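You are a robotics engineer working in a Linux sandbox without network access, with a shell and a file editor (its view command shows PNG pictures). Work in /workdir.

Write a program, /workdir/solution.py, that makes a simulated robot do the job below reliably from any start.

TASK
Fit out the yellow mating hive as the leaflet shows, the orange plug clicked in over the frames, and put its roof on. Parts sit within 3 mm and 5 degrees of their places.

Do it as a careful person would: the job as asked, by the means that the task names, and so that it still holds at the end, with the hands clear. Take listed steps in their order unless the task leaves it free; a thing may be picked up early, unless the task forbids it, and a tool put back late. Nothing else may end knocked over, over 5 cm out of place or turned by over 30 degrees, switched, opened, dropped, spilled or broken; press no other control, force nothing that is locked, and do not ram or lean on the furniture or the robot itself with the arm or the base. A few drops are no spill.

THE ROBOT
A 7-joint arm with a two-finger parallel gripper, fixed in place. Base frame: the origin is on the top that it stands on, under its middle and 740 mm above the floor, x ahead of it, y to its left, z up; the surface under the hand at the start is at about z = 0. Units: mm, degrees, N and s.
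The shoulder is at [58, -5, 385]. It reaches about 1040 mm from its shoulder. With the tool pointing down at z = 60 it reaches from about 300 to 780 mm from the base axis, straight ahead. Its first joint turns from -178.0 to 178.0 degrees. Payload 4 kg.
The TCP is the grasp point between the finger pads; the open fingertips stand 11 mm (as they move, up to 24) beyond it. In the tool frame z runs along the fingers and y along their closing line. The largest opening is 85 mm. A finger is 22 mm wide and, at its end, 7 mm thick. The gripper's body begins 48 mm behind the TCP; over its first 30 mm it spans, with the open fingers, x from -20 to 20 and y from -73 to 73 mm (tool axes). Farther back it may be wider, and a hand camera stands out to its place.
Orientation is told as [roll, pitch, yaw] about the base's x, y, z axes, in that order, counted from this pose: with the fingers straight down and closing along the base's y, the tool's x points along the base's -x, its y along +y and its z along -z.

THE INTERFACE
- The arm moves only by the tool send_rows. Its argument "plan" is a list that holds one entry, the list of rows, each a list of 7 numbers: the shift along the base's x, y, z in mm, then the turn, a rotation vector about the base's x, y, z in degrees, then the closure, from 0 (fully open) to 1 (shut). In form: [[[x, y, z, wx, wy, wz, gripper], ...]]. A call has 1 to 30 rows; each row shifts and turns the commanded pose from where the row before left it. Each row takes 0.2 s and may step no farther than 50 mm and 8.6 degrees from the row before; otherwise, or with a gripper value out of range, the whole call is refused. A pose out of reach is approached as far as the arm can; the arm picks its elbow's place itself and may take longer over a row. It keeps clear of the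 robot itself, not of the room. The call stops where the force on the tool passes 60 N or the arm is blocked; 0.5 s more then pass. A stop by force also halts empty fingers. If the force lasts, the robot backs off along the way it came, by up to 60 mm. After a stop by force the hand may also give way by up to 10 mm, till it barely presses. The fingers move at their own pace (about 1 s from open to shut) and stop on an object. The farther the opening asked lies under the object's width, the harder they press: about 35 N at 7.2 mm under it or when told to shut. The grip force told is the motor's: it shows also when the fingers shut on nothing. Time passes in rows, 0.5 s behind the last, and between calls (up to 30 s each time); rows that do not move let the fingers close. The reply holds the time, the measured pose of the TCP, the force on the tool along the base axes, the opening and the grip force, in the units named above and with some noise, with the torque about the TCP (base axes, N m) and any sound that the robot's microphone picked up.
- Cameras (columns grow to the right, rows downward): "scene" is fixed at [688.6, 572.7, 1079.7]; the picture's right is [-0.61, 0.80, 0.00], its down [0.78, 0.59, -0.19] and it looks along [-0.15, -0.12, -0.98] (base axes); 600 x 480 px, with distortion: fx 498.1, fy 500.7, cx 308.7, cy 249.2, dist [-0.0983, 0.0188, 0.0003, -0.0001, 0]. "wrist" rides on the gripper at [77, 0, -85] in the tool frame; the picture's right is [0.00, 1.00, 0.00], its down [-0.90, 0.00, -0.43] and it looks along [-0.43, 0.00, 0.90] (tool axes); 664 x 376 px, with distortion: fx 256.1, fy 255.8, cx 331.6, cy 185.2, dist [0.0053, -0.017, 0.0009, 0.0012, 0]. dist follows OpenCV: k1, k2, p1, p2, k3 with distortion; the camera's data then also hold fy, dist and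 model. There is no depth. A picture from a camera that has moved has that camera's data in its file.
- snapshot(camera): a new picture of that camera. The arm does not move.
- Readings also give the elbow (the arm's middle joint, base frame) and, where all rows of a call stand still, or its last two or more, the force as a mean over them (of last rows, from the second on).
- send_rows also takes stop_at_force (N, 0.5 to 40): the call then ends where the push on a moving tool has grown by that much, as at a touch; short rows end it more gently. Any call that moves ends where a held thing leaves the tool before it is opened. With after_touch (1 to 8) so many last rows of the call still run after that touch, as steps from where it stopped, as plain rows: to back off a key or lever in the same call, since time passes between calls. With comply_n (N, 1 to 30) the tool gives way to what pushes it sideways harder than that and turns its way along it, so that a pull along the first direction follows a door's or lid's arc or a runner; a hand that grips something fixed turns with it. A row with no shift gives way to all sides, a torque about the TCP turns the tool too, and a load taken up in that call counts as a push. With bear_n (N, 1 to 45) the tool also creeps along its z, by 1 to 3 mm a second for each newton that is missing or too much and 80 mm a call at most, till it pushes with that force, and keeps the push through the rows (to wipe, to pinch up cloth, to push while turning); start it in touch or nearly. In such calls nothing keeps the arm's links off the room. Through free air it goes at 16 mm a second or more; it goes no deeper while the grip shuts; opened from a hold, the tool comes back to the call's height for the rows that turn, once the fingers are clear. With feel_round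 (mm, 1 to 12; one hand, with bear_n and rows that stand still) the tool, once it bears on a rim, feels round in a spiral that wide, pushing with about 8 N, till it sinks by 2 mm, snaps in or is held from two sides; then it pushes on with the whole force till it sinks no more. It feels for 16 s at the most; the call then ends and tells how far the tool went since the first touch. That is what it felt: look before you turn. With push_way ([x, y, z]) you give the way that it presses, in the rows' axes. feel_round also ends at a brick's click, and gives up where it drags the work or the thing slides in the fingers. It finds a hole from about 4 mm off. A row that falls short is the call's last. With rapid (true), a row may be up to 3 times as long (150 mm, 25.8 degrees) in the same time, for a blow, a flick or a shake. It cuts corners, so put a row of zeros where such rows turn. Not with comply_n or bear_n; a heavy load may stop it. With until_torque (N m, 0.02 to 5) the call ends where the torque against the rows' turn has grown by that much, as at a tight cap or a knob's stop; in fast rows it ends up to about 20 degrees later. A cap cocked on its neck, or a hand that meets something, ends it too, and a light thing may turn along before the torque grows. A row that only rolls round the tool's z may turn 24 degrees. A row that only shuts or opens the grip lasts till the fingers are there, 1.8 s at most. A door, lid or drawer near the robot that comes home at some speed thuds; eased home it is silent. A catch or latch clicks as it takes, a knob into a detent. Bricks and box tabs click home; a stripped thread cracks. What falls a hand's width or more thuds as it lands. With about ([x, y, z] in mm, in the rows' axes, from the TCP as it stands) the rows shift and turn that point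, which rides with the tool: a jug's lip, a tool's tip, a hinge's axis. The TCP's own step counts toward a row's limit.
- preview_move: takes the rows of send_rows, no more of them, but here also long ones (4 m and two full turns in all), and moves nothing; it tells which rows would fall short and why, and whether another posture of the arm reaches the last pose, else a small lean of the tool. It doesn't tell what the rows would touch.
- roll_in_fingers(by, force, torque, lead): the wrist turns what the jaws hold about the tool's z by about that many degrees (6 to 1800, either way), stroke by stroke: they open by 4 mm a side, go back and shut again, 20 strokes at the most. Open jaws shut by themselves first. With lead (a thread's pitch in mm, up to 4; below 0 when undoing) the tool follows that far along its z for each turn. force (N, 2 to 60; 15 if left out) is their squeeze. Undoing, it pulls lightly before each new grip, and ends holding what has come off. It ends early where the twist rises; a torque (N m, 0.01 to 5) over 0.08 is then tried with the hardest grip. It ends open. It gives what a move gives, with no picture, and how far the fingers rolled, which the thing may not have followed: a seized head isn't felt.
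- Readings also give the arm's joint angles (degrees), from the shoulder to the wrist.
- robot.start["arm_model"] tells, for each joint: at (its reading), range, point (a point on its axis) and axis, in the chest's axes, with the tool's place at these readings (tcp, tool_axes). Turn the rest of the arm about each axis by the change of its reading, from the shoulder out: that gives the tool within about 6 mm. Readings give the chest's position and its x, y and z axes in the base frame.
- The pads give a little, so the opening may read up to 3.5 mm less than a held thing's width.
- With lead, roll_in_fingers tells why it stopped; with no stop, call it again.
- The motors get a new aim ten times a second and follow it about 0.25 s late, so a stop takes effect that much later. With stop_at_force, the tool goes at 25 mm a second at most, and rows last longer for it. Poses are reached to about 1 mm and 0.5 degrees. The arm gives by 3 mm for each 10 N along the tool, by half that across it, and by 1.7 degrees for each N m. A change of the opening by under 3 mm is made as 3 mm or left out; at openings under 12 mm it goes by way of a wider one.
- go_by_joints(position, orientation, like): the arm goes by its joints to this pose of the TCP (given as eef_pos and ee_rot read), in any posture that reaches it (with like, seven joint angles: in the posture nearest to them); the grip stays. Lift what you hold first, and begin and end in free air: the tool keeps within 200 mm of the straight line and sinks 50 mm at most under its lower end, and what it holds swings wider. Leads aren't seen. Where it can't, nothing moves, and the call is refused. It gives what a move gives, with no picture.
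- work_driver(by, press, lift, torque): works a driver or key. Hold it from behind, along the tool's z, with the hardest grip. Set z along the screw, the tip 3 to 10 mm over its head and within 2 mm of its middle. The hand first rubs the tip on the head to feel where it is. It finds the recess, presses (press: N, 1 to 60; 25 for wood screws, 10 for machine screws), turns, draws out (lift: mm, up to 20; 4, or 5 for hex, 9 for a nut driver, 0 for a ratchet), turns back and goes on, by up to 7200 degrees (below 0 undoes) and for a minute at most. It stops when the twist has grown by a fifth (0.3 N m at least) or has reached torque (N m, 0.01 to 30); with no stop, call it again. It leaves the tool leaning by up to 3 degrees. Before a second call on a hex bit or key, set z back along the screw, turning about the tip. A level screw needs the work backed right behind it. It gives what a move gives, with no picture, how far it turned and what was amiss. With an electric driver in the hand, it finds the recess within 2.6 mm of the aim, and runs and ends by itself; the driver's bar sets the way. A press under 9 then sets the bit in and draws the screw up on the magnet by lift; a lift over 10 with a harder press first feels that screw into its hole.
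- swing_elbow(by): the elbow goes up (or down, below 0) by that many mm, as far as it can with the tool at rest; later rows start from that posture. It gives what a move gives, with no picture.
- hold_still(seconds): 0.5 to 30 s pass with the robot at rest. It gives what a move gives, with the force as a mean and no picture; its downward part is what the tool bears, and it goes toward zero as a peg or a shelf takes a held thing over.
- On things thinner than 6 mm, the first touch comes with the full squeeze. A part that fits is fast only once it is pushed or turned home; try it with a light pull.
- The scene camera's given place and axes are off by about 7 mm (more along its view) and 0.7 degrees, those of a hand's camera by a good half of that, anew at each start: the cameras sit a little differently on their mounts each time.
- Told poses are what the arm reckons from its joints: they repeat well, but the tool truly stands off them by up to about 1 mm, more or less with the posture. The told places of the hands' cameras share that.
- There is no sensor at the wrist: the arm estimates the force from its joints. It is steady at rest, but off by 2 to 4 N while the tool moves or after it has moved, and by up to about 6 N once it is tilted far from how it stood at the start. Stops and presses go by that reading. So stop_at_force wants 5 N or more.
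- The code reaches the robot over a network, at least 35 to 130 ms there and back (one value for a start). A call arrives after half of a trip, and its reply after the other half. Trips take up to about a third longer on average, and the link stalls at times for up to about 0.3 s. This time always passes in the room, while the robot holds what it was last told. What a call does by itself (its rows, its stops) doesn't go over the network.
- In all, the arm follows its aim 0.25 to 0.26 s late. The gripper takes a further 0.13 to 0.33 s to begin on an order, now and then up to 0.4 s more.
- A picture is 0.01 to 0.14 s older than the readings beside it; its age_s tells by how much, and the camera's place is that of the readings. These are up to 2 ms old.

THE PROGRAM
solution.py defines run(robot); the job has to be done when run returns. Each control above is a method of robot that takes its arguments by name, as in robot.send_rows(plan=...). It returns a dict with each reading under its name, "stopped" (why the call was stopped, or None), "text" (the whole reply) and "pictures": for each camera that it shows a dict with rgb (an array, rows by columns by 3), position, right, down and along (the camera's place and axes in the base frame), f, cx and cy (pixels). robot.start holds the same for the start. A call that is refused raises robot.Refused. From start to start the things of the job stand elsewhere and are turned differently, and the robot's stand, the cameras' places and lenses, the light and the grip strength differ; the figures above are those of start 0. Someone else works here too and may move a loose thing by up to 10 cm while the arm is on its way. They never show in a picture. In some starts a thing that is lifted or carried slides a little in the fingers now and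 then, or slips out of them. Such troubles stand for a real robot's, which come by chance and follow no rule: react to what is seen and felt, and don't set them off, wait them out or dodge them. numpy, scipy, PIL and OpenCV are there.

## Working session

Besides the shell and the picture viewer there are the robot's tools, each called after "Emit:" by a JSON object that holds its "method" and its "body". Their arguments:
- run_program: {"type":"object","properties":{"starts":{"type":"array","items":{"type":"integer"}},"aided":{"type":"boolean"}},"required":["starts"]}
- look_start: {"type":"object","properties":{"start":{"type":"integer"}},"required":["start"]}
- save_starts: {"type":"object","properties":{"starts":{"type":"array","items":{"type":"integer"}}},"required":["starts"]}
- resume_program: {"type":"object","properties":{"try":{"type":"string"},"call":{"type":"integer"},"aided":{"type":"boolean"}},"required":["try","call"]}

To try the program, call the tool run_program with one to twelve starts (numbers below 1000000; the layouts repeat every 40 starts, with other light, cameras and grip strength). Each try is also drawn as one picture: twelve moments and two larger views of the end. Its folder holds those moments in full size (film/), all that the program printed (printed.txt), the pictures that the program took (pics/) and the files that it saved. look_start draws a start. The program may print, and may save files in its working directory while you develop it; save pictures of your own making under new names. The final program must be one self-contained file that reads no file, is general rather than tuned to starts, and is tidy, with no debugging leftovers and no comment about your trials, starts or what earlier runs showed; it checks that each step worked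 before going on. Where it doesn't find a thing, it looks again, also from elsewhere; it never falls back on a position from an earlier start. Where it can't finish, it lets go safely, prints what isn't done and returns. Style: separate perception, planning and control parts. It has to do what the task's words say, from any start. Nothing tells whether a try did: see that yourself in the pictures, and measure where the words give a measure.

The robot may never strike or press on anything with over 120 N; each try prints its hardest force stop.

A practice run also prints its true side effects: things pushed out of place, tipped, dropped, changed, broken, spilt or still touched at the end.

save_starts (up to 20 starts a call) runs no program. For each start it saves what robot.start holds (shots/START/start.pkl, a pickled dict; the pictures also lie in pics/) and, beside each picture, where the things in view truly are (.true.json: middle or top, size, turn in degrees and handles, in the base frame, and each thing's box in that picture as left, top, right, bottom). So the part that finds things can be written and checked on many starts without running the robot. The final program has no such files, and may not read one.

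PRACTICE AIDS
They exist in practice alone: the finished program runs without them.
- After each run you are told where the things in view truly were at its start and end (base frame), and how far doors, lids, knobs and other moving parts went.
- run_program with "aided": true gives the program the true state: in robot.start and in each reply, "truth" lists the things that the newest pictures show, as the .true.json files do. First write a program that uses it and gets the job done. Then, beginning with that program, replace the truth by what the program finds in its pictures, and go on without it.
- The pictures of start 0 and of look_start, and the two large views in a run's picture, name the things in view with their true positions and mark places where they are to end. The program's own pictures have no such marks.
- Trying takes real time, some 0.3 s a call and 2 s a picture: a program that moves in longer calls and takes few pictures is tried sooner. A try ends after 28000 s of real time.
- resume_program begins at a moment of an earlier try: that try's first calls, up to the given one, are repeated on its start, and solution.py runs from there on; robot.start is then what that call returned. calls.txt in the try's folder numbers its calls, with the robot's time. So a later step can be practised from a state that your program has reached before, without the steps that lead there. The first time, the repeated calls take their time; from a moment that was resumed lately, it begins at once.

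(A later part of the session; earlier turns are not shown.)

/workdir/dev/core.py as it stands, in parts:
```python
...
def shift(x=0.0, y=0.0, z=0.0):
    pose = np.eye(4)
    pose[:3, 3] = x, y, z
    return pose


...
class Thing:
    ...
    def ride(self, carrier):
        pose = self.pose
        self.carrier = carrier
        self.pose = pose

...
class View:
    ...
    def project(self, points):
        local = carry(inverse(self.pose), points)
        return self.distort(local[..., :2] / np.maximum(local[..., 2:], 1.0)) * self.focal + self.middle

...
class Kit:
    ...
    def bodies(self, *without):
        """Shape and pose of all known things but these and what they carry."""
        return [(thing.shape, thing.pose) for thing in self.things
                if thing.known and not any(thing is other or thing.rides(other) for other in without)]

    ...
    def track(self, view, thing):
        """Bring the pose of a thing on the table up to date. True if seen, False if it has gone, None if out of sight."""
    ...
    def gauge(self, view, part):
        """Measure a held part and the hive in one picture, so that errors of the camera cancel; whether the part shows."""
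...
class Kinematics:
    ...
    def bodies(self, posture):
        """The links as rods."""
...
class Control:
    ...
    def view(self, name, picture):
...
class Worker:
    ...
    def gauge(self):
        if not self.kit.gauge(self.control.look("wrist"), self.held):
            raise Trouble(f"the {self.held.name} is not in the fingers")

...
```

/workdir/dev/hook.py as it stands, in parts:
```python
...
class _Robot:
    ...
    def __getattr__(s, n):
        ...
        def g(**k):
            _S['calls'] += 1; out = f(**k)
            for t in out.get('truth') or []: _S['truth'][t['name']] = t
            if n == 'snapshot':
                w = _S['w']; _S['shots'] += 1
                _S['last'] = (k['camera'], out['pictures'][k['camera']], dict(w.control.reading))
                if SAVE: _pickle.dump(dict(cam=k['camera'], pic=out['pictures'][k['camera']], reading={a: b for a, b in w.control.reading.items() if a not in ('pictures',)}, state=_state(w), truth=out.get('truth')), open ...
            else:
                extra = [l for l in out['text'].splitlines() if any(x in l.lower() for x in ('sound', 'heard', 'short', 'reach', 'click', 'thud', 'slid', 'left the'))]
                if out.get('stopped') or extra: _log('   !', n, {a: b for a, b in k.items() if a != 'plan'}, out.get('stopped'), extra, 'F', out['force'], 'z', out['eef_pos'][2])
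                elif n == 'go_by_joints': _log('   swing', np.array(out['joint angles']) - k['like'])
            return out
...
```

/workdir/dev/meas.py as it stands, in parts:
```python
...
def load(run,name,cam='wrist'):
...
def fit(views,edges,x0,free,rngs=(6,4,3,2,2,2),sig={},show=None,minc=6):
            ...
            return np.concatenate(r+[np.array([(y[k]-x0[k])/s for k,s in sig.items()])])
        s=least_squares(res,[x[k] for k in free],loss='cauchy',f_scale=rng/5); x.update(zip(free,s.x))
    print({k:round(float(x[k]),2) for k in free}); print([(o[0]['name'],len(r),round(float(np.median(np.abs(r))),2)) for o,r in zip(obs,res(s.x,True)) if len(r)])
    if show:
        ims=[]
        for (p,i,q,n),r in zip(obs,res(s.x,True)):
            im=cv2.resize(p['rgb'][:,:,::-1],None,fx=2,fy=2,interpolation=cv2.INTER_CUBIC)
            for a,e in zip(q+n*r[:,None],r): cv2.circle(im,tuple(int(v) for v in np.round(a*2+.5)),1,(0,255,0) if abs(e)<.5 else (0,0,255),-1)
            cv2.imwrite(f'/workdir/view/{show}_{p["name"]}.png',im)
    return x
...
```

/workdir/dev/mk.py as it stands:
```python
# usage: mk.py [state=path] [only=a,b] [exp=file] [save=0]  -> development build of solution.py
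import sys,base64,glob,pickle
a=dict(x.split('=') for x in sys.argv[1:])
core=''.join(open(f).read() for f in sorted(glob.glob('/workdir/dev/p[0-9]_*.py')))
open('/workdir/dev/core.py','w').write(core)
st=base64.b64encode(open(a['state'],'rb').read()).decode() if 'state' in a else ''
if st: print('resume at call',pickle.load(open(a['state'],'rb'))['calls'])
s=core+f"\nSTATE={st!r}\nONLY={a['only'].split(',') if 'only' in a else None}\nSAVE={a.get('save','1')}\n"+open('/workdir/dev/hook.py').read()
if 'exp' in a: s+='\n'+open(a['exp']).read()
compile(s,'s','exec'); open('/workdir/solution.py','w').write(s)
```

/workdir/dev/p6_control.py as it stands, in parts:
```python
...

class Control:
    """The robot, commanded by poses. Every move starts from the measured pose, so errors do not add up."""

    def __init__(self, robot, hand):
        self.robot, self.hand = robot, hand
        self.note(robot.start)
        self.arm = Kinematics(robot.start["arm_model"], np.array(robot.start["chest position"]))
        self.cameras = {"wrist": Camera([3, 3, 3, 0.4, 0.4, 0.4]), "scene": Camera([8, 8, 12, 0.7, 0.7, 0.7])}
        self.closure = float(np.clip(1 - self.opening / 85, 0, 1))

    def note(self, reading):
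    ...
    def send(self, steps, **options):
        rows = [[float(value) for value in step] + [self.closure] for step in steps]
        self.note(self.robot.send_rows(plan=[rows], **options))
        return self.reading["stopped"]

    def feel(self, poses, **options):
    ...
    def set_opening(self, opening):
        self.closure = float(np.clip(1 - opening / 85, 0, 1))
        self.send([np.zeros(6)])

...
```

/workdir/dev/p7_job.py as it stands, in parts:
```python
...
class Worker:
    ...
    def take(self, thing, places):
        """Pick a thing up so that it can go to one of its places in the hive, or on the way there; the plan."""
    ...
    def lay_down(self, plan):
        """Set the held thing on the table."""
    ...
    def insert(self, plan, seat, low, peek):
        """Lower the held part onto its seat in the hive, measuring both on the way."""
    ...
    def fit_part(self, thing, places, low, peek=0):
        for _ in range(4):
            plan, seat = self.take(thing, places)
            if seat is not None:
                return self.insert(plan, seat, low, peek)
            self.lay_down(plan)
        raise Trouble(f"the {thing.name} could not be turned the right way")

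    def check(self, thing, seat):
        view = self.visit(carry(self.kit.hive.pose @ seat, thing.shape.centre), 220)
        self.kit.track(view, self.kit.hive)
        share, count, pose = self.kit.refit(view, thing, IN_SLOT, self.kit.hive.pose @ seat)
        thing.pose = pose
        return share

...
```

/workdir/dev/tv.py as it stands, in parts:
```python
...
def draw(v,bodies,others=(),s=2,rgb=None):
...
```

```bash
cd /workdir; head -70 runs/007_start1/printed.txt | cut -c1-200
```

```text
[  0     0s] == survey cpu 1
[  3    14s]   track hive W True moved 3.3 1.1 
[  7    21s]   track hive W True moved 0.6 0.0 
[ 10    24s]   track hive W True moved 0.7 0.0 
[ 10    24s]   calibrate [5.08, 0.0, 12.34, -0.16, -0.21, -0.65] [-0.18, 0.63, -0.75, -0.05, -0.09, 0.24] 
[ 10    24s]   track leaflet S True moved 7.7 0.2 
[ 12    26s] == feeder cpu 14
[ 17    31s]   find feeder W sh 0.96 [331.3 369.4  45. ] 
[ 17    31s]   plan feeder cost 1.9 w12 n78 open 30/24 tilt 5->5 entry 116  (0.9s)
[ 21    38s]   track feeder W True moved 0.3 0.1 
[ 29    48s]   set_opening width 12.0 F [0.6, 0.8, -1.9] 
[ 35    54s]   gauge feeder True sh 0.95 dpart [-0.5  0.4 -0.1 -0.   0.5 -0.1] dhive [-0.3 -0.1  0. ] in hive [ 77.8  -0.5 126.6  -0.2   0.8  -0.2] 
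[ 41    60s]   gauge feeder True sh 0.94 dpart [ 0.3  0.1  0.   0.1 -0.2 -0.1] dhive [ 0.1  0.1 -0.1] in hive [77.6  0.2 95.7  0.1 -0.1 -0.2] 
[ 46    69s]    ! send_rows {'stop_at_force': 7} stopped in row 29: the force on the tool changed by as much as was asked; the commanded pose now lies on the row's line, as far along as the tool got [
[ 48    77s]   gauge feeder True sh 0.86 dpart [ 0.8 -0.1 -0.3 -0.  -0.5  0. ] dhive [ 0.  -0.1  0. ] in hive [78.3 -0.4 11.7  0.  -0.6 -0.3] 
[ 50    80s] == excluder cpu 16
[ 55    84s]   find rack W sh 0.72 [205.3 503.3  15. ] (2.8s)
[ 55    84s]   plan excluder cost 3.5 w8 n22 open 26/20 tilt 0->0 entry 114  (2.5s)
[ 59    95s]   track rack W True moved 0.5 0.2 
[ 59    95s]   refit excluder sh 0.95 n 133 local [ 98.4  -0.1 102.8  -0.1   0.2  -0.3] 
[ 67   104s]   set_opening width 8.0 F [1.2, -0.9, -2.4] 
[ 73   114s]   gauge excluder True sh 0.93 dpart [-0.1 -0.1  0.9  0.  -0.   0.2] dhive [0.2 0.1 0. ] in hive [ 40.9   0.9 221.1   0.2  -0.3   0.3] 
[ 79   123s]   gauge excluder True sh 0.93 dpart [-0.  -0.  -0.7  0.3 -0.   0.1] dhive [-0.4  0.1 -0.1] in hive [ 41.9  -0.1 127.1   0.7   0.1  -0.1] 
[ 83   126s]    ! send_rows {'stop_at_force': 7} stopped in row 15: the force on the tool changed by as much as was asked; the commanded pose now lies on the row's line, as far along as the tool got [
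[ 85   130s]   gauge excluder True sh 0.92 dpart [ 0.   0.7  0.  -0.3  0.  -0.1] dhive [ 0.2 -0.1  0. ] in hive [ 41.2   0.8 108.4  -0.3  -0.   -0. ] 
[ 87   134s] == frame 1 cpu 23
[ 89   135s]   plan frame 4 cost 3.0 w14 n56 open 32/19.0 tilt 5->5 entry 105  (2.0s)
[ 93   142s]   track rack W True moved 0.5 0.0 
[ 93   142s]   refit frame 4 sh 0.96 n 140 local [60.  -0.1 94.2 -0.1 -0.  -0.2] 
[100   150s]   set_opening width 14.0 F [0.8, -0.7, -1.4] 
[106   158s]   gauge frame 4 True sh 0.94 dpart [-0.6 -0.2 -0.9  0.2 -0.  -0.1] dhive [-0.2 -0.1  0. ] in hive [ 15.2   0.3 211.6   0.2   0.3   0.1] 
[112   166s]   gauge frame 4 True sh 0.94 dpart [-0.1  0.   0.1  0.1  0.   0.1] dhive [0.1 0.2 0. ] in hive [ 15.7   0.5 128.1   0.1   0.1   0.1] 
[118   174s]   gauge frame 4 True sh 0.94 dpart [ 0.   0.1 -0.   0.1  0.  -0. ] dhive [-0.1 -0.   0. ] in hive [ 15.8   0.2 107.4   0.2   0.1   0.1] 
[120   177s] == frame 2 cpu 26
[122   178s]   plan frame 3 cost 2.2 w14 n55 open 32/26 tilt 5->5 entry 105  (1.9s)
[126   185s]   track rack W True moved 0.7 0.2 
[126   185s]   refit frame 3 sh 0.96 n 138 local [20.4 -0.1 93.9 -0.1  0.2  0. ] 
[134   194s]   set_opening width 14.0 F [-0.5, -1.0, -1.0] 
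[140   202s]   gauge frame 3 True sh 0.94 dpart [ 0.4 -0.  -0.2  0.4  0.  -0. ] dhive [ 0.3 -0.1 -0. ] in hive [-18.4   0.8 212.1   0.5  -0.1   0.4] 
[146   211s]   gauge frame 3 True sh 0.94 dpart [ 0.   0.1  0.2 -0.1  0.  -0. ] dhive [-0.   0.2  0. ] in hive [-17.6  -0.  128.9  -0.    0.   -0.2] 
[152   218s]   gauge frame 3 True sh 0.92 dpart [-0.  -0.  -0.4  0.1  0.  -0. ] dhive [ 0.1 -0.1 -0. ] in hive [-18.6  -0.3 107.6   0.3  -0.   -0.2] 
[154   222s] == frame 3 cpu 29
[156   223s]   plan frame 2 cost 2.3 w14 n56 open 32/22 tilt 5->5 entry 105  (2.2s)
[161   231s]   track rack W True moved 0.3 0.1 
[161   231s]   refit frame 2 sh 0.96 n 140 local [-19.1   0.   94.1  -0.6   0.4   0. ] 
[169   240s]   set_opening width 14.0 F [0.9, -1.3, -1.2] 
[175   249s]   gauge frame 2 True sh 0.93 dpart [-0.3 -0.2 -0.6  0.1 -0.  -0.1] dhive [0.1 0.4 0. ] in hive [-51.6  -0.4 212.1   0.4  -0.1  -0. ] 
[180   257s]   gauge frame 2 True sh 0.93 dpart [-0.  -0.1 -0.2  0.5 -0.   0. ] dhive [-0.3 -0.4 -0. ] in hive [-50.8   0.7 128.2   0.4   0.   -0. ] 
[186   264s]   gauge frame 2 True sh 0.92 dpart [-0.  -0.  -0.2  0.2 -0.  -0.1] dhive [0.1 0.  0. ] in hive [-51.9  -0.1 106.8   0.2  -0.1  -0.1] 
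[188   268s] == frame 4 cpu 32
[190   268s]   plan frame 1 cost 3.4 w14 n39 open 32/19.0 tilt 5->5 entry 105  (3.0s)
[194   276s]   track rack W True moved 0.6 0.0 
[194   276s]   refit frame 1 sh 0.96 n 138 local [-59.7  -0.4  93.9  -0.4   0.1   0. ] 
[202   286s]   set_opening width 14.0 F [1.2, -1.9, -2.2] 
[208   294s]   gauge frame 1 True sh 0.93 dpart [ 0.3 -0.  -0.4  0.6 -0.  -0.2] dhive [-0.1  0.  -0. ] in hive [-85.4   0.5 211.8   0.8   0.1  -0.3] 
[214   303s]   gauge frame 1 True sh 0.93 dpart [ 0.   0.  -0.6 -0.1 -0.  -0.1] dhive [-0.  -0.4 -0. ] in hive [-86.2  -1.  127.3   0.1  -0.2  -0. ] 
[220   310s]   gauge frame 1 True sh 0.92 dpart [-0.  -0.  -0.1 -0.   0.  -0. ] dhive [ 0.1  0.1 -0. ] in hive [-86.5  -0.  106.7  -0.   -0.1  -0.1] 
[222   313s] == crown board cpu 36
[227   318s]   find crown board W sh 0.96 [841.8 312.9  11.5] 
[227   318s]   plan crown board cost 2.7 w74 n39 open 85/85 tilt 30->30 entry 25  (1.1s)
[232   326s]   track crown board W True moved 0.6 0.0 
[240   336s]   set_opening width 76.0 F [3.3, -1.5, 1.9] 
[242   337s]    ! send_rows {} stopped in row 3: the held thing left the tool; the commanded pose is now the measured one ['heard: thud', 'stopped in row 3: the held thing left the tool; the commanded
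Traceback (most recent call last):
  File "solution.py", line 1560, in run
    else: _real_run(r)
          ~~~~~~~~~^^^
  File "solution.py", line 1457, in run
    step()
    ~~~~^^
```

View /workdir/runs/007_start1/film.png

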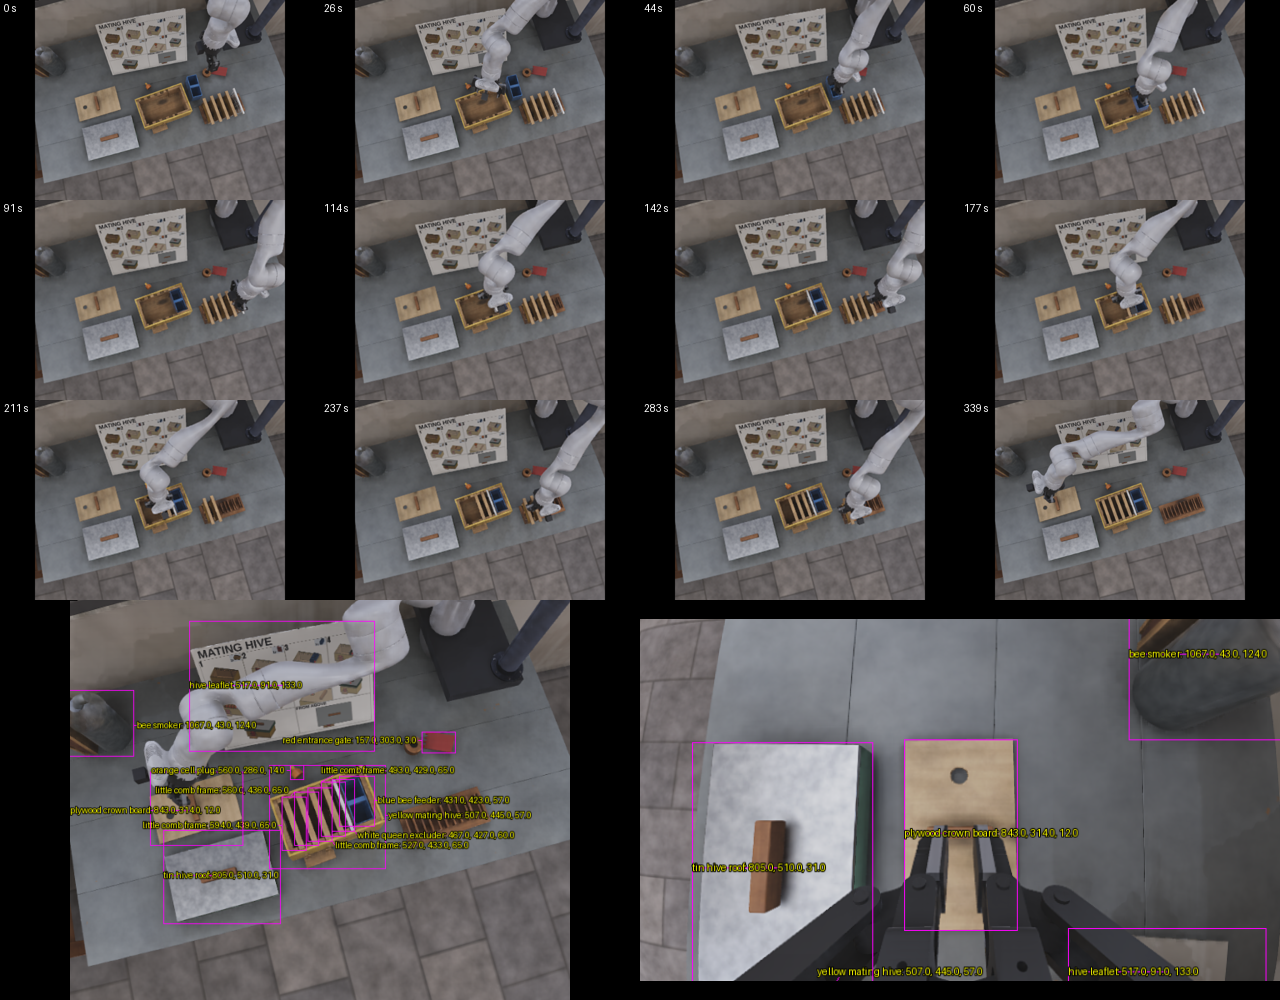

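```bash
cd /workdir; tail -8 runs/007_start1/calls.txt; python - <<'E'
import json,glob,numpy as np
for i in range(40):
    th={}
    for c in ('wrist','scene'):
        for t in json.load(open(f'shots/{i}/pics/000_{c}.true.json'))['things']: th[t['name']]=t
    other=[(n,t['centre'],t['size']) for n,t in th.items() if not any(x in n for x in ('hive','frame','excluder','gate','feeder','board','plug'))]
    print(i,other,'board',th['plywood crown board']['centre'],'leaf',th.get('hive leaflet',{}).get('centre'))
E
cd dev; python mk.py state=../runs/007_start1/s_crownboard.pkl only=crownboard,plug,roof
```

```text
235 329.0 s send_rows
236 331.0 s send_rows
237 331.9 s send_rows
238 332.9 s send_rows
239 333.7 s send_rows
240 335.6 s send_rows
241 337.1 s send_rows
242 338.9 s send_rows
0 [] board [818.0, 265.0, 12.0] leaf [555.0, 47.0, 133.0]
1 [] board [843.0, 312.0, 12.0] leaf [517.0, 91.0, 133.0]
2 [] board [781.0, 354.0, 12.0] leaf [625.0, 117.0, 133.0]
3 [] board [731.0, -412.0, 12.0] leaf [290.0, -234.0, 133.0]
4 [] board [775.0, 309.0, 12.0] leaf [560.0, 118.0, 133.0]
5 [] board [807.0, 287.0, 12.0] leaf [440.0, 71.0, 133.0]
6 [] board [765.0, 309.0, 12.0] leaf None
7 [] board [764.0, -375.0, 12.0] leaf [299.0, -216.0, 133.0]
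8 [] board [907.0, 199.0, 12.0] leaf [468.0, 36.0, 133.0]
9 [] board [821.0, 240.0, 12.0] leaf [456.0, 67.0, 133.0]
10 [] board [256.0, -746.0, 12.0] leaf [87.0, -413.0, 133.0]
11 [] board [790.0, 237.0, 12.0] leaf [409.0, 59.0, 133.0]
12 [] board [772.0, 194.0, 12.0] leaf None
13 [] board [829.0, 208.0, 12.0] leaf [505.0, 62.0, 133.0]
14 [] board [735.0, -408.0, 12.0] leaf None
15 [] board [875.0, 280.0, 12.0] leaf [465.0, 78.0, 133.0]
16 [] board [733.0, 320.0, 12.0] leaf [523.0, 113.0, 133.0]
17 [] board [792.0, -410.0, 12.0] leaf None
18 [] board [837.0, 280.0, 12.0] leaf [491.0, 86.0, 133.0]
19 [] board [846.0, 284.0, 12.0] leaf [411.0, 53.0, 133.0]
20 [] board [264.0, -803.0, 12.0] leaf [98.0, -412.0, 133.0]
21 [] board [829.0, 190.0, 12.0] leaf None
22 [] board [768.0, -342.0, 12.0] leaf [311.0, -223.0, 133.0]
23 [] board [793.0, 325.0, 12.0] leaf None
24 [] board [670.0, -347.0, 12.0] leaf [285.0, -204.0, 133.0]
25 [] board [828.0, 322.0, 12.0] leaf [579.0, 70.0, 133.0]
26 [] board [821.0, 202.0, 12.0] leaf [433.0, 95.0, 133.0]
27 [] board [836.0, 304.0, 12.0] leaf None
28 [] board [652.0, -265.0, 12.0] leaf None
29 [] board [926.0, 268.0, 12.0] leaf [447.0, 69.0, 133.0]
30 [] board [894.0, 203.0, 12.0] leaf [486.0, 92.0, 133.0]
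31 [] board [287.0, -807.0, 12.0] leaf [65.0, -413.0, 133.0]
32 [] board [717.0, 310.0, 12.0] leaf [427.0, 87.0, 133.0]
33 [] board [778.0, -518.0, 12.0] leaf [270.0, -344.0, 133.0]
34 [] board [831.0, 253.0, 12.0] leaf [512.0, 61.0, 133.0]
35 [] board [873.0, 341.0, 12.0] leaf None
36 [] board [807.0, 231.0, 12.0] leaf None
37 [] board [854.0, 201.0, 12.0] leaf None
38 [] board [773.0, 235.0, 12.0] leaf [393.0, 71.0, 133.0]
39 [] board [866.0, 220.0, 12.0] leaf [544.0, 85.0, 133.0]
resume at call 222
```

Emit:
{"method": "resume_program", "body": {"try": "007_start1", "call": 222}}

```text
start 1: the program ran to its end; ended at 338 s after 19 calls; force stops 0; side effects: none; picture: runs/008_start1/film.png
truly, at the start (base frame, mm): yellow mating hive middle [507.0, 445.0, 57.0], turned -174.0 degrees; little comb frame middle [302.0, 510.0, 51.0], turned -176.0 degrees; little comb frame middle [262.0, 508.0, 51.0], turned -176.0 degrees; little comb frame middle [222.0, 505.0, 51.0], turned -176.0 degrees; little comb frame middle [182.0, 502.0, 51.0], turned -176.0 degrees; white queen excluder middle [144.0, 500.0, 55.0], turned -176.0 degrees; red entrance gate middle [157.0, 303.0, 3.0], turned -120.0 degrees; blue bee feeder middle [332.0, 370.0, 45.0], turned -1.0 degrees; plywood crown board middle [843.0, 312.0, 12.0], turned -178.0 degrees; tin hive roof middle [805.0, 510.0, 31.0], turned -179.0 degrees; orange cell plug middle [560.0, 286.0, 14.0], turned 115.0 degrees; wooden plug rest middle [230.0, 295.0, 12.0], turned 180.0 degrees; slotted frame holder middle [206.0, 504.0, 15.0], turned -176.0 degrees; hive leaflet middle [517.0, 91.0, 133.0], turned 177.0 degrees
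truly, at the end (base frame, mm): yellow mating hive middle [507.0, 445.0, 57.0], turned -174.0 degrees; little comb frame middle [594.0, 439.0, 65.0], turned -174.0 degrees; little comb frame middle [560.0, 436.0, 65.0], turned -174.0 degrees; little comb frame middle [527.0, 433.0, 65.0], turned -174.0 degrees; little comb frame middle [493.0, 429.0, 65.0], turned -174.0 degrees; white queen excluder middle [467.0, 427.0, 60.0], turned -174.0 degrees; red entrance gate middle [157.0, 303.0, 3.0], turned -120.0 degrees; blue bee feeder middle [431.0, 423.0, 57.0], turned 5.0 degrees; plywood crown board middle [841.0, 312.0, 12.0], turned -177.0 degrees; tin hive roof middle [805.0, 510.0, 31.0], turned -179.0 degrees; orange cell plug middle [560.0, 286.0, 14.0], turned 115.0 degrees; bee smoker middle [1067.0, 43.0, 124.0], turned -10.0 degrees; hive leaflet middle [517.0, 91.0, 133.0], turned 177.0 degrees
[222   313s] == crown board cpu 1
[227   318s]   find crown board W sh 0.95 [841.8 312.7  11.5] 
[227   318s]   plan crown board cost 2.7 w74 n39 open 85/85 tilt 30->30 entry 25  (1.1s)
[231   325s]   track crown board W True moved 0.6 0.0 
[239   335s]   set_opening width 76.0 F [0.7, -1.7, -0.4] 
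[241   336s]    ! send_rows {} stopped in row 3: the held thing left the tool; the commanded pose is now the measured one ['heard: thud', 'stopped in row 3: the held thing left the tool; the commanded pose is now the measured one'] F [0.7, -1.0, -1.8] z 194.0
Traceback (most recent call last):
  File "solution.py", line 1560, in run
    else: _real_run(r)
          ~~~~~~~~~^^^
  File "solution.py", line 1457, in run
    step()
    ~~~~^^
  File "solution.py", line 1554, in g
    return f()
  File "solution.py", line 1439, in fit_board
    self.fit_part(self.kit.board, [Place(shift(z=LEDGE), 25)], 11, 50)
    ~~~~~~~~~~~~~^^^^^^^^^^^^^^^^^^^^^^^^^^^^^^^^^^^^^^^^^^^^^^^^^^^^^
  File "solution.py", line 1410, in fit_part
    return self.insert(plan, seat, low, peek)
           ~~~~~~~~~~~^^^^^^^^^^^^^^^^^^^^^^^
  File "solution.py", line 1386, in insert
    self.travel(first, [tool(entry), tool(0)])
    ~~~~~~~~~~~^^^^^^^^^^^^^^^^^^^^^^^^^^^^^^^
  File "solution.py", line 1260, in travel
    self.follow(route)
    ~~~~~~~~~~~^^^^^^^
  File "solution.py", line 1246, in follow
    self.control.move(leg)
    ~~~~~~~~~~~~~~~~~^^^^^
  File "solution.py", line 1187, in move
    raise Trouble(f"the arm did not get through ({stop})")
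<run_path>.Trouble: the arm did not get through (stopped in row 3: the held thing left the tool; the commanded pose is now the measured one)

[241   338s] END cpu 3 shots 3
```

```bash
cd /workdir/dev; python - <<'E'
s=open('p7_job.py').read()
s=s.replace('''            plan, seat = self.take(thing, places)
            if seat is not None:
                return self.insert(plan, seat, low, peek)
            self.lay_down(plan)
''','''            try:
                plan, seat = self.take(thing, places)
                if seat is not None:
                    return self.insert(plan, seat, low, peek)
                self.lay_down(plan)
            except Dropped:
                thing.ride(None)
                self.held = None
                self.seen.pop(thing, None)
                self.control.set_opening(60)
                thing.pose = shift(*(thing.centre * (0, 0, -1) + (0, 0, thing.shape.half.min()))) @ thing.pose
''')
open('p7_job.py','w').write(s)
s=open('p6_control.py').read()
s=s.replace('''

class Control:''','''

class Dropped(Trouble):
    """The held thing has left the fingers."""


class Control:''')
s=s.replace('''        return self.reading["stopped"]
''','''        if "left the tool" in (self.reading["stopped"] or ""):
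            raise Dropped("it slipped out of the fingers")
        return self.reading["stopped"]
''')
open('p6_control.py','w').write(s)
s=open('hook.py').read()
s=s.replace("if any(x in l.lower() for x in","if not l.startswith('stopped') and any(x in l.lower() for x in").replace("out.get('stopped'), extra","(out.get('stopped') or '').split(';')[0].replace('the force on the tool changed by as much as was asked','touch'), extra")
open('hook.py','w').write(s)
E
python mk.py state=../runs/007_start1/s_crownboard.pkl only=crownboard,plug,roof
```

```text
resume at call 222
```

Emit:
{"method": "resume_program", "body": {"try": "007_start1", "call": 222}}

```text
start 1: the program ran to its end; ended at 515 s after 147 calls; force stops 0; side effects: pw roof is still touched; picture: runs/009_start1/film.png
truly, at the start (base frame, mm): yellow mating hive middle [507.0, 445.0, 57.0], turned -174.0 degrees; little comb frame middle [302.0, 510.0, 51.0], turned -176.0 degrees; little comb frame middle [262.0, 508.0, 51.0], turned -176.0 degrees; little comb frame middle [222.0, 505.0, 51.0], turned -176.0 degrees; little comb frame middle [182.0, 502.0, 51.0], turned -176.0 degrees; white queen excluder middle [144.0, 500.0, 55.0], turned -176.0 degrees; red entrance gate middle [157.0, 303.0, 3.0], turned -120.0 degrees; blue bee feeder middle [332.0, 370.0, 45.0], turned -1.0 degrees; plywood crown board middle [843.0, 312.0, 12.0], turned -178.0 degrees; tin hive roof middle [805.0, 510.0, 31.0], turned -179.0 degrees; orange cell plug middle [560.0, 286.0, 14.0], turned 115.0 degrees; wooden plug rest middle [230.0, 295.0, 12.0], turned 180.0 degrees; slotted frame holder middle [206.0, 504.0, 15.0], turned -176.0 degrees; hive leaflet middle [517.0,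 91.0, 133.0], turned 177.0 degrees
truly, at the end (base frame, mm): yellow mating hive middle [507.0, 445.0, 57.0], turned -174.0 degrees; red entrance gate middle [157.0, 303.0, 3.0], turned -120.0 degrees; plywood crown board middle [508.0, 429.0, 120.0], turned -174.0 degrees; tin hive roof middle [504.0, 486.0, 184.0], turned -174.0 degrees; slotted frame holder middle [206.0, 504.0, 15.0], turned -176.0 degrees; wooden plug rest middle [230.0, 295.0, 12.0], turned 180.0 degrees; hive leaflet middle [517.0, 91.0, 133.0], turned 177.0 degrees
 ] dhive [-1.  -0.1  0. ] in hive [167.  168.2  38.3  50.5  77.1 -52.1] 
[309   425s]   find plug W sh 0.51 [363.5 240.8  14. ] 
[309   425s]   plan plug cost 4.8 w28 n10 open 46/40 tilt 60->30 entry 30  (2.8s)
[315   441s]   find plug W sh 0.48 NONE 
[315   441s]   track plug W None moved 0.0 0.0 
[323   450s]   set_opening width 27.5 F [1.7, -1.8, -0.9] 
[329   460s]   gauge plug True sh 0.56 dpart [  4.    0.6  -0.8   0.3 -29.6   0. ] dhive [ 0.8  0.1 -0.1] in hive [ -73.1   -2.9  142.   -38.6  -10.5 -145.4] 
[334   466s]   gauge plug True sh 0.79 dpart [ 0.2 -0.  -0.3  0.2  0.7 -0. ] dhive [-0.1 -0.1 -0. ] in hive [ -68.4   -0.3  142.1    0.7    0.  -150.1] 
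[340   472s]   gauge plug True sh 0.81 dpart [ 0.   0.1  0.   0.2 -0.5  0. ] dhive [-0.2  0.   0. ] in hive [ -67.7   -0.2  134.3   -0.3   -0.9 -150.1] 
[344   476s]    ! send_rows {'stop_at_force': 7} stopped in row 16: touch [] F [0.4, -1.2, 1.0] z 148.7
[346   481s]   gauge plug True sh 0.77 dpart [-0.3 -0.1  0.3  0.   2.  -0. ] dhive [ 0.2 -0.1  0. ] in hive [ -68.8    0.   113.2    2.4    0.4 -150.1] 
[348   484s] == roof cpu 26
[354   494s]   find roof W sh 0.72 [803.8 510.5  31. ] 
[354   494s]   plan roof cost 3.3 w16 n99 open 34/28 tilt 45->45 entry 45  (1.5s)
[358   500s]   track roof W True moved 0.6 0.3 
[366   509s]   set_opening width 18.0 F [2.4, -1.2, -1.0] 
Traceback (most recent call last):
  File "solution.py", line 1573, in run
    else: _real_run(r)
          ~~~~~~~~~^^^
  File "solution.py", line 1470, in run
    step()
    ~~~~^^
  File "solution.py", line 1567, in g
    return f()
  File "solution.py", line 1459, in fit_roof
    self.fit_part(self.kit.roof, [Place(shift(z=ROOF_SEAT) @ turn(z=yaw), 45) for yaw in (0, 180)], 20, 60)
    ~~~~~~~~~~~~~^^^^^^^^^^^^^^^^^^^^^^^^^^^^^^^^^^^^^^^^^^^^^^^^^^^^^^^^^^^^^^^^^^^^^^^^^^^^^^^^^^^^^^^^^^
  File "solution.py", line 1417, in fit_part
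    return self.insert(plan, seat, low, peek)
           ~~~~~~~~~~~^^^^^^^^^^^^^^^^^^^^^^^
  File "solution.py", line 1392, in insert
    self.travel(first, [tool(entry), tool(0)])
    ~~~~~~~~~~~^^^^^^^^^^^^^^^^^^^^^^^^^^^^^^^
  File "solution.py", line 1266, in travel
    self.follow(route)
    ~~~~~~~~~~~^^^^^^^
  File "solution.py", line 1252, in follow
    self.control.move(leg)
    ~~~~~~~~~~~~~~~~~^^^^^
  File "solution.py", line 1193, in move
    raise Trouble(f"the arm did not get through ({stop})")
<run_path>.Trouble: the arm did not get through (None)

[369   515s] END cpu 29 shots 23
```

```bash
cd /workdir; cut -c1-190 runs/009_start1/printed.txt | head -36
```

```text
[222   313s] == crown board cpu 0
[227   318s]   find crown board W sh 0.94 [841.8 312.8  11.5] 
[227   318s]   plan crown board cost 2.7 w74 n39 open 85/85 tilt 30->30 entry 25  (1.2s)
[231   326s]   track crown board W True moved 0.9 0.0 
[239   335s]   set_opening width 76.0 F [3.3, -0.1, -1.3] 
[245   343s]   gauge crown board True sh 0.86 dpart [ 0.4 -0.3  0.8  0.2  0.  -0.2] dhive [0.  0.5 0.1] in hive [  0.1  49.4 132.6   0.5   0.4  -0.1] 
[251   348s]   gauge crown board True sh 0.81 dpart [ 0.1 -0.6  1.5  0.2 -0.7 -0.2] dhive [ 0.2 -0.3  0. ] in hive [ -0.2  -1.1 119.9  -0.   -0.8   0.1] 
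[255   351s]    ! send_rows {'stop_at_force': 7} stopped in row 9: touch [] F [2.8, 0.2, -2.1] z 133.1
[257   354s]   gauge crown board True sh 0.78 dpart [-0.3  0.6 -0.9 -0.  -0.5  0.1] dhive [-0.3  0.  -0.1] in hive [ -0.4   0.5 109.6  -0.1  -0.4  -0.2] 
[260   356s]   gauge crown board True sh 0.73 dpart [ 0.8 -0.3  1.3 -0.1 -0.4  0. ] dhive [0. 0. 0.] in hive [  0.6   0.6 122.7  -0.5  -1.2  -0.1] 
[266   361s]   gauge crown board True sh 0.83 dpart [ 0.1 -1.   1.8  0.2 -0.9 -0.2] dhive [-0.4  0.1  0.1] in hive [ -0.   -1.  120.    0.2  -1.    0.1] 
[270   364s]    ! send_rows {'stop_at_force': 7} stopped in row 8: touch [] F [0.1, 0.4, 0.3] z 132.5
[272   367s]   gauge crown board True sh 0.89 dpart [ 0.4  1.4 -3.1  0.   0.   0.1] dhive [0.5 0.4 0.1] in hive [ -0.6   0.6 108.8   0.2   0.4   0.1] 
[274   370s] == plug cpu 4
[280   376s]   find plug W sh 0.78 [558.8 286.5  14. ] 
[280   376s]   plan plug None (0.8s)
[280   376s]   stage plug cost 7.8 w28 n31 open 46/40 tilt 10->10 entry 30  (14.8s)
[286   400s]   track plug W True moved 0.2 0.8 
[294   410s]   set_opening width 27.5 F [0.8, -1.6, -2.2] 
[298   414s]   gauge plug True sh 0.68 dpart [ 5.2 -0.2 -3.2  0.2 -1.7 -0. ] dhive [-1.  -0.1  0. ] in hive [167.  168.2  38.3  50.5  77.1 -52.1] 
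[309   425s]   find plug W sh 0.51 [363.5 240.8  14. ] 
[309   425s]   plan plug cost 4.8 w28 n10 open 46/40 tilt 60->30 entry 30  (2.8s)
[315   441s]   find plug W sh 0.48 NONE 
[315   441s]   track plug W None moved 0.0 0.0 
[323   450s]   set_opening width 27.5 F [1.7, -1.8, -0.9] 
[329   460s]   gauge plug True sh 0.56 dpart [  4.    0.6  -0.8   0.3 -29.6   0. ] dhive [ 0.8  0.1 -0.1] in hive [ -73.1   -2.9  142.   -38.6  -10.5 -145.4] 
[334   466s]   gauge plug True sh 0.79 dpart [ 0.2 -0.  -0.3  0.2  0.7 -0. ] dhive [-0.1 -0.1 -0. ] in hive [ -68.4   -0.3  142.1    0.7    0.  -150.1] 
[340   472s]   gauge plug True sh 0.81 dpart [ 0.   0.1  0.   0.2 -0.5  0. ] dhive [-0.2  0.   0. ] in hive [ -67.7   -0.2  134.3   -0.3   -0.9 -150.1] 
[344   476s]    ! send_rows {'stop_at_force': 7} stopped in row 16: touch [] F [0.4, -1.2, 1.0] z 148.7
[346   481s]   gauge plug True sh 0.77 dpart [-0.3 -0.1  0.3  0.   2.  -0. ] dhive [ 0.2 -0.1  0. ] in hive [ -68.8    0.   113.2    2.4    0.4 -150.1] 
[348   484s] == roof cpu 26
[354   494s]   find roof W sh 0.72 [803.8 510.5  31. ] 
[354   494s]   plan roof cost 3.3 w16 n99 open 34/28 tilt 45->45 entry 45  (1.5s)
[358   500s]   track roof W True moved 0.6 0.3 
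[366   509s]   set_opening width 18.0 F [2.4, -1.2, -1.0] 
Traceback (most recent call last):
```

View /workdir/runs/009_start1/film.png

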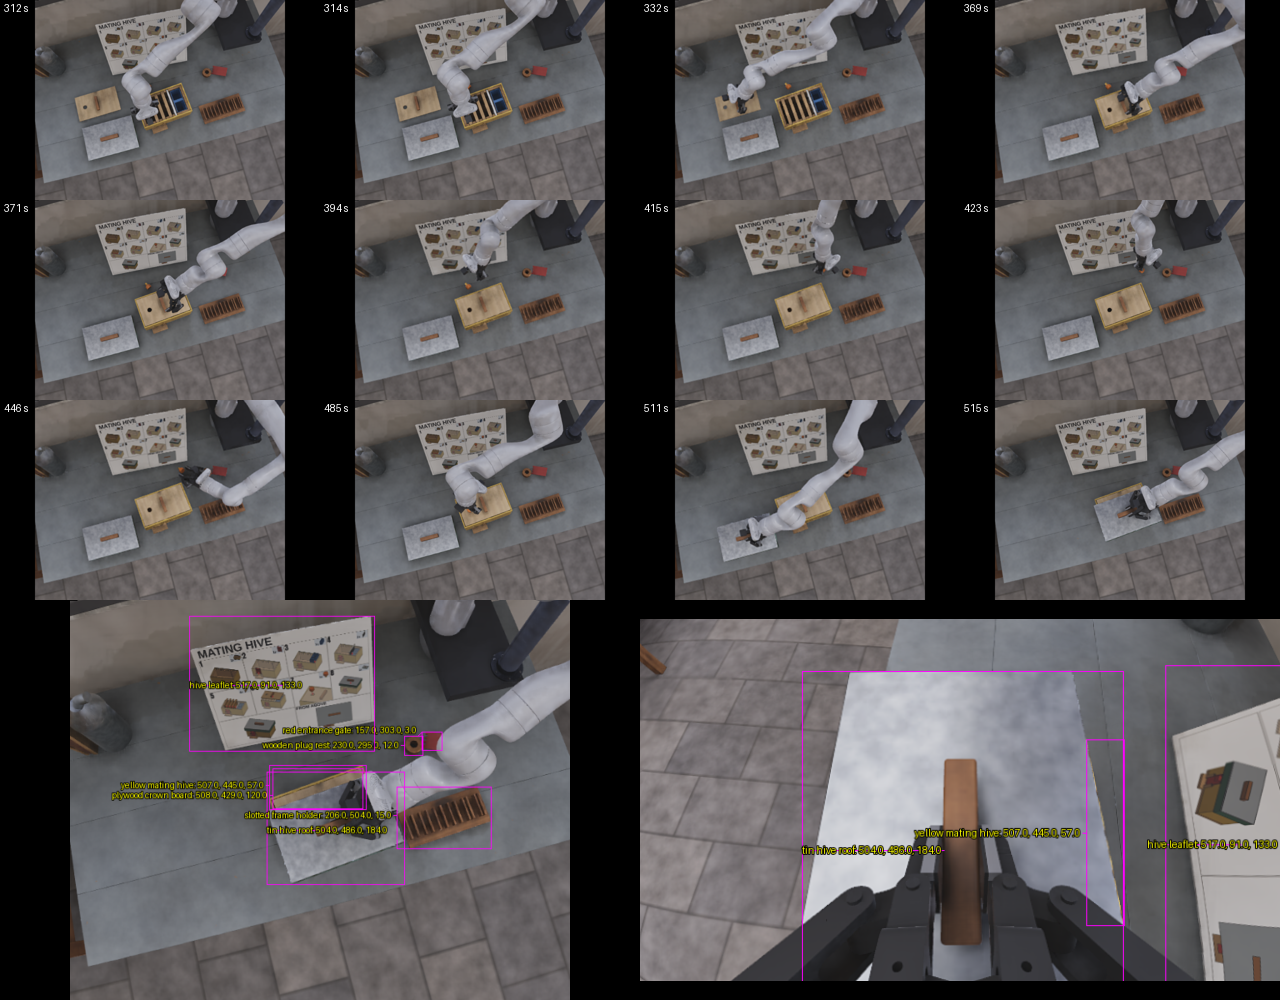

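```bash
cd /workdir/dev; cat > rv.py <<'E'
# replay helpers: saved snapshots of a try
from tv import *
import os
def rundir(n): return glob.glob(f'/workdir/runs/{int(n):03d}_*')[0]
class FakeRobot:
    def __init__(s,r): s.start=r
def load(n,call,after=False):
    d=rundir(n); r=pickle.load(open(f'{d}/v{int(call):03d}.pkl','rb')); s=r['state']
    if after:
        later=sorted(f for f in glob.glob(d+'/v*.pkl') if int(f[-7:-4])>int(call))
        s2=pickle.load(open(later[0],'rb'))['state'] if later else pickle.load(open(d+'/s_end.pkl','rb'))
        s=s2
    w=Worker(FakeRobot(dict(r['reading'],arm_model=s['model']))); restore(w,s)
    v=w.control.view(r['cam'],r['pic']); v.rgb=r['pic']['rgb']; v.truth=r.get('truth'); return w,v
def restore(w,s):
    k=w.kit; allt=k.things+[k.hand]
    if len(s['things'])<len(k.things): allt=k.things[:len(s['things'])]+[k.hand]
    for t,(l,c) in zip(k.things,s['things']): t.local,t.carrier=l,None if c is None else allt[c]
    k.bench=s['bench']
    for n,(e,g) in s['cams'].items(): w.control.cameras[n].error[:]=e; w.control.cameras[n].greys=g
    w.seen={allt[i]:p for i,p in s['seen'].items()}; w.held=None if s['held'] is None else allt[s['held']]
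def crop(v,im,point,half,s):
    u=(v.project(np.array(point,float))+.5)*s; h=int(half*s); im=np.pad(im,((h,h),(h,h),(0,0)))
    a,b=np.clip(u.astype(int),0,np.array(im.shape[1::-1])-2*h); return im[b:b+2*h,a:a+2*h]
def save(ims,cols,name='a.png'):
    h=max(i.shape[0] for i in ims); w=max(i.shape[1] for i in ims)
    ims=[np.pad(i,((0,h-i.shape[0]),(0,w-i.shape[1]),(0,0))) for i in ims]
    while len(ims)%cols: ims.append(np.zeros_like(ims[0]))
    cv2.imwrite('/workdir/view/'+name,np.vstack([np.hstack(ims[i:i+cols]) for i in range(0,len(ims),cols)]))
if __name__=='__main__':
    # rv.py run scale cols thing|- half calls...   (suffix a: state after, r: raw)
    n,s,cols,name,half=sys.argv[1],float(sys.argv[2]),int(sys.argv[3]),sys.argv[4],int(sys.argv[5]); ims=[]
    for c in sys.argv[6:]:
        w,v=load(n,c.rstrip('ar'),'a' in c)
        im=draw(v,[] if 'r' in c else w.kit.bodies(),s=s)
        if name!='-': im=crop(v,im,getattr(w.kit,name).centre if not name[-1].isdigit() else w.kit.frames[int(name[-1])].centre,half,s).copy()
        cv2.putText(im,c,(4,14),0,.5,(0,255,255),1); ims.append(im)
    save(ims,cols)
E
python rv.py 9 3 4 plug 55 280r 286r 298r 309r 315r 329r 334r 346r 280a 286a 298a 309a
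```

```text
(no output)
```

View /workdir/view/a.png

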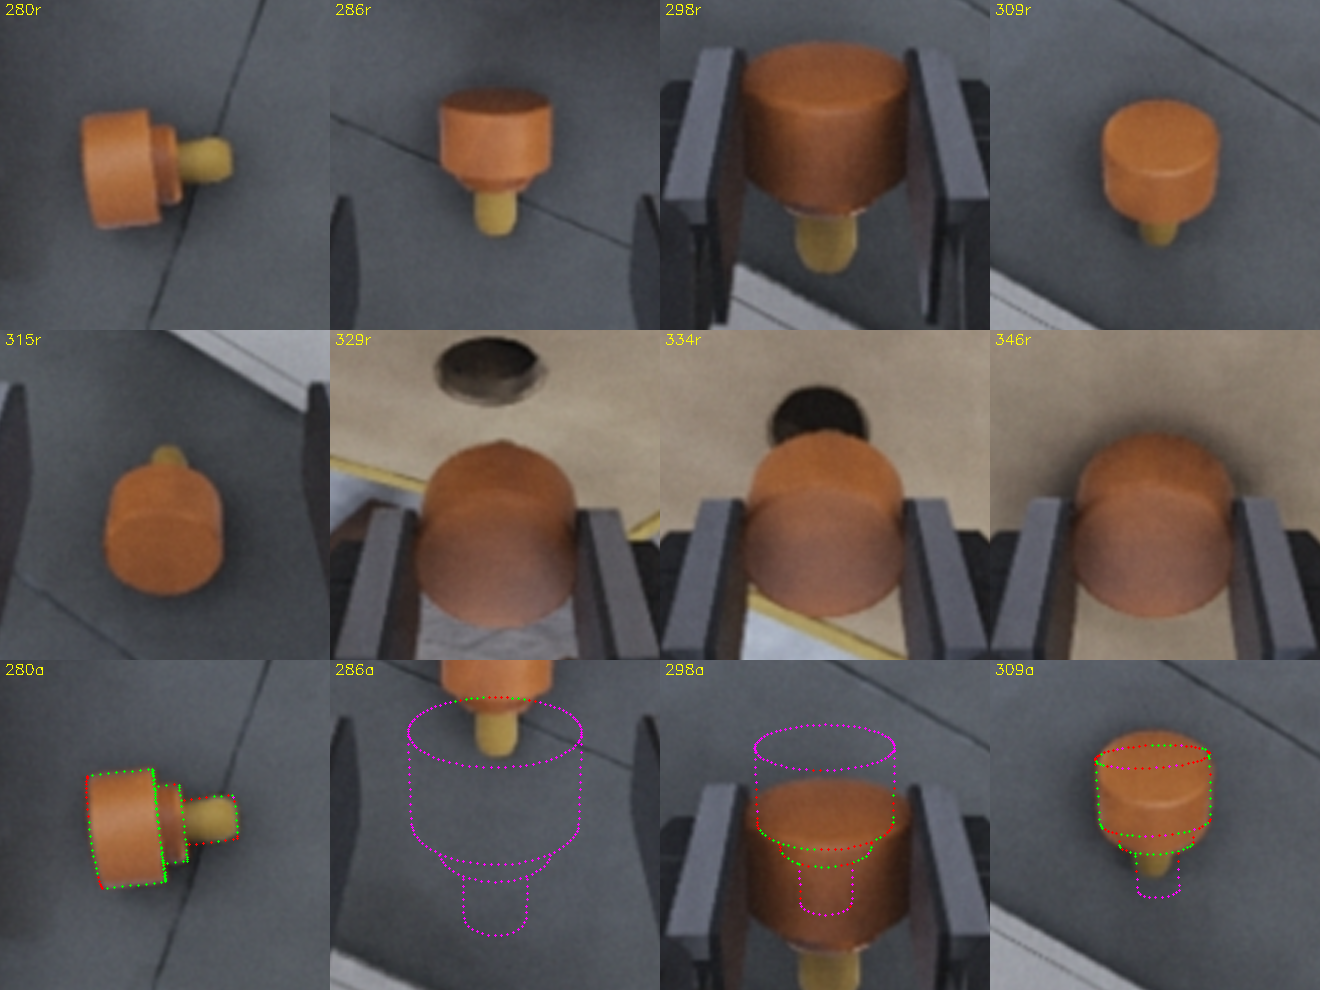

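```bash
cd /workdir/dev; python - <<'E'
s=open('rv.py').read()
s=s.replace("c.rstrip('ar'),'a' in c)\n","c.rstrip('argt'),'a' in c)\n        if 'g' in c: print(c,w.kit.gauge(v,w.held),w.kit.share,w.held.local[:3,3])\n        if 't' in c: print(c,w.kit.track(v,getattr(w.kit,name)))\n")
open('rv.py','w').write(s)
E
python rv.py 9 4 4 plug 42 286 286t 298 298g 329 329g 334g 346g; tail -6 ../runs/009_start1/calls.txt; python - <<'E'
import pickle
r=pickle.load(open('/workdir/runs/009_start1/v286.pkl','rb')); print(r['reading']['text'])
E
```

```text
286t True
298g True 0.6757070686738783 [-12.45   0.07  21.72]
329g True 0.5577797054730073 [ 1.32  0.38 35.4 ]
334g True 0.7867183908944233 [ 1.16  0.38 35.75]
346g True 0.7706453892649113 [ 1.42  0.37 35.39]
364 506.9 s send_rows
365 507.7 s send_rows
366 509.2 s send_rows
367 511.0 s send_rows
368 512.3 s send_rows
369 515.2 s send_rows
time: 400.1
eef_pos: [554.7, 294.1, 102.4]
ee_rot: [0.1, 9.6, -64.4]
force: [1.2, -0.5, -1.7]
mean force: [1.17, -0.57, -1.74]
wrist_torque: [0.14, 0.2, -0.05]
gripper_width: 46.5
gripper_force: 0.0
joint angles: [29.1, 55.2, 6.8, 78.7, -20.5, 48.2, 104.4]
elbow: [365.0, 164.1, 624.0]
joints allow a turn about the tool's z of: [310.0, -120.0]
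chest position: [0.0, -0.0, 384.8]
chest axes: [[1.0, 0.0, 0.0], [0.0, 1.0, 0.0], [0.0, 0.0, 1.0]]
```

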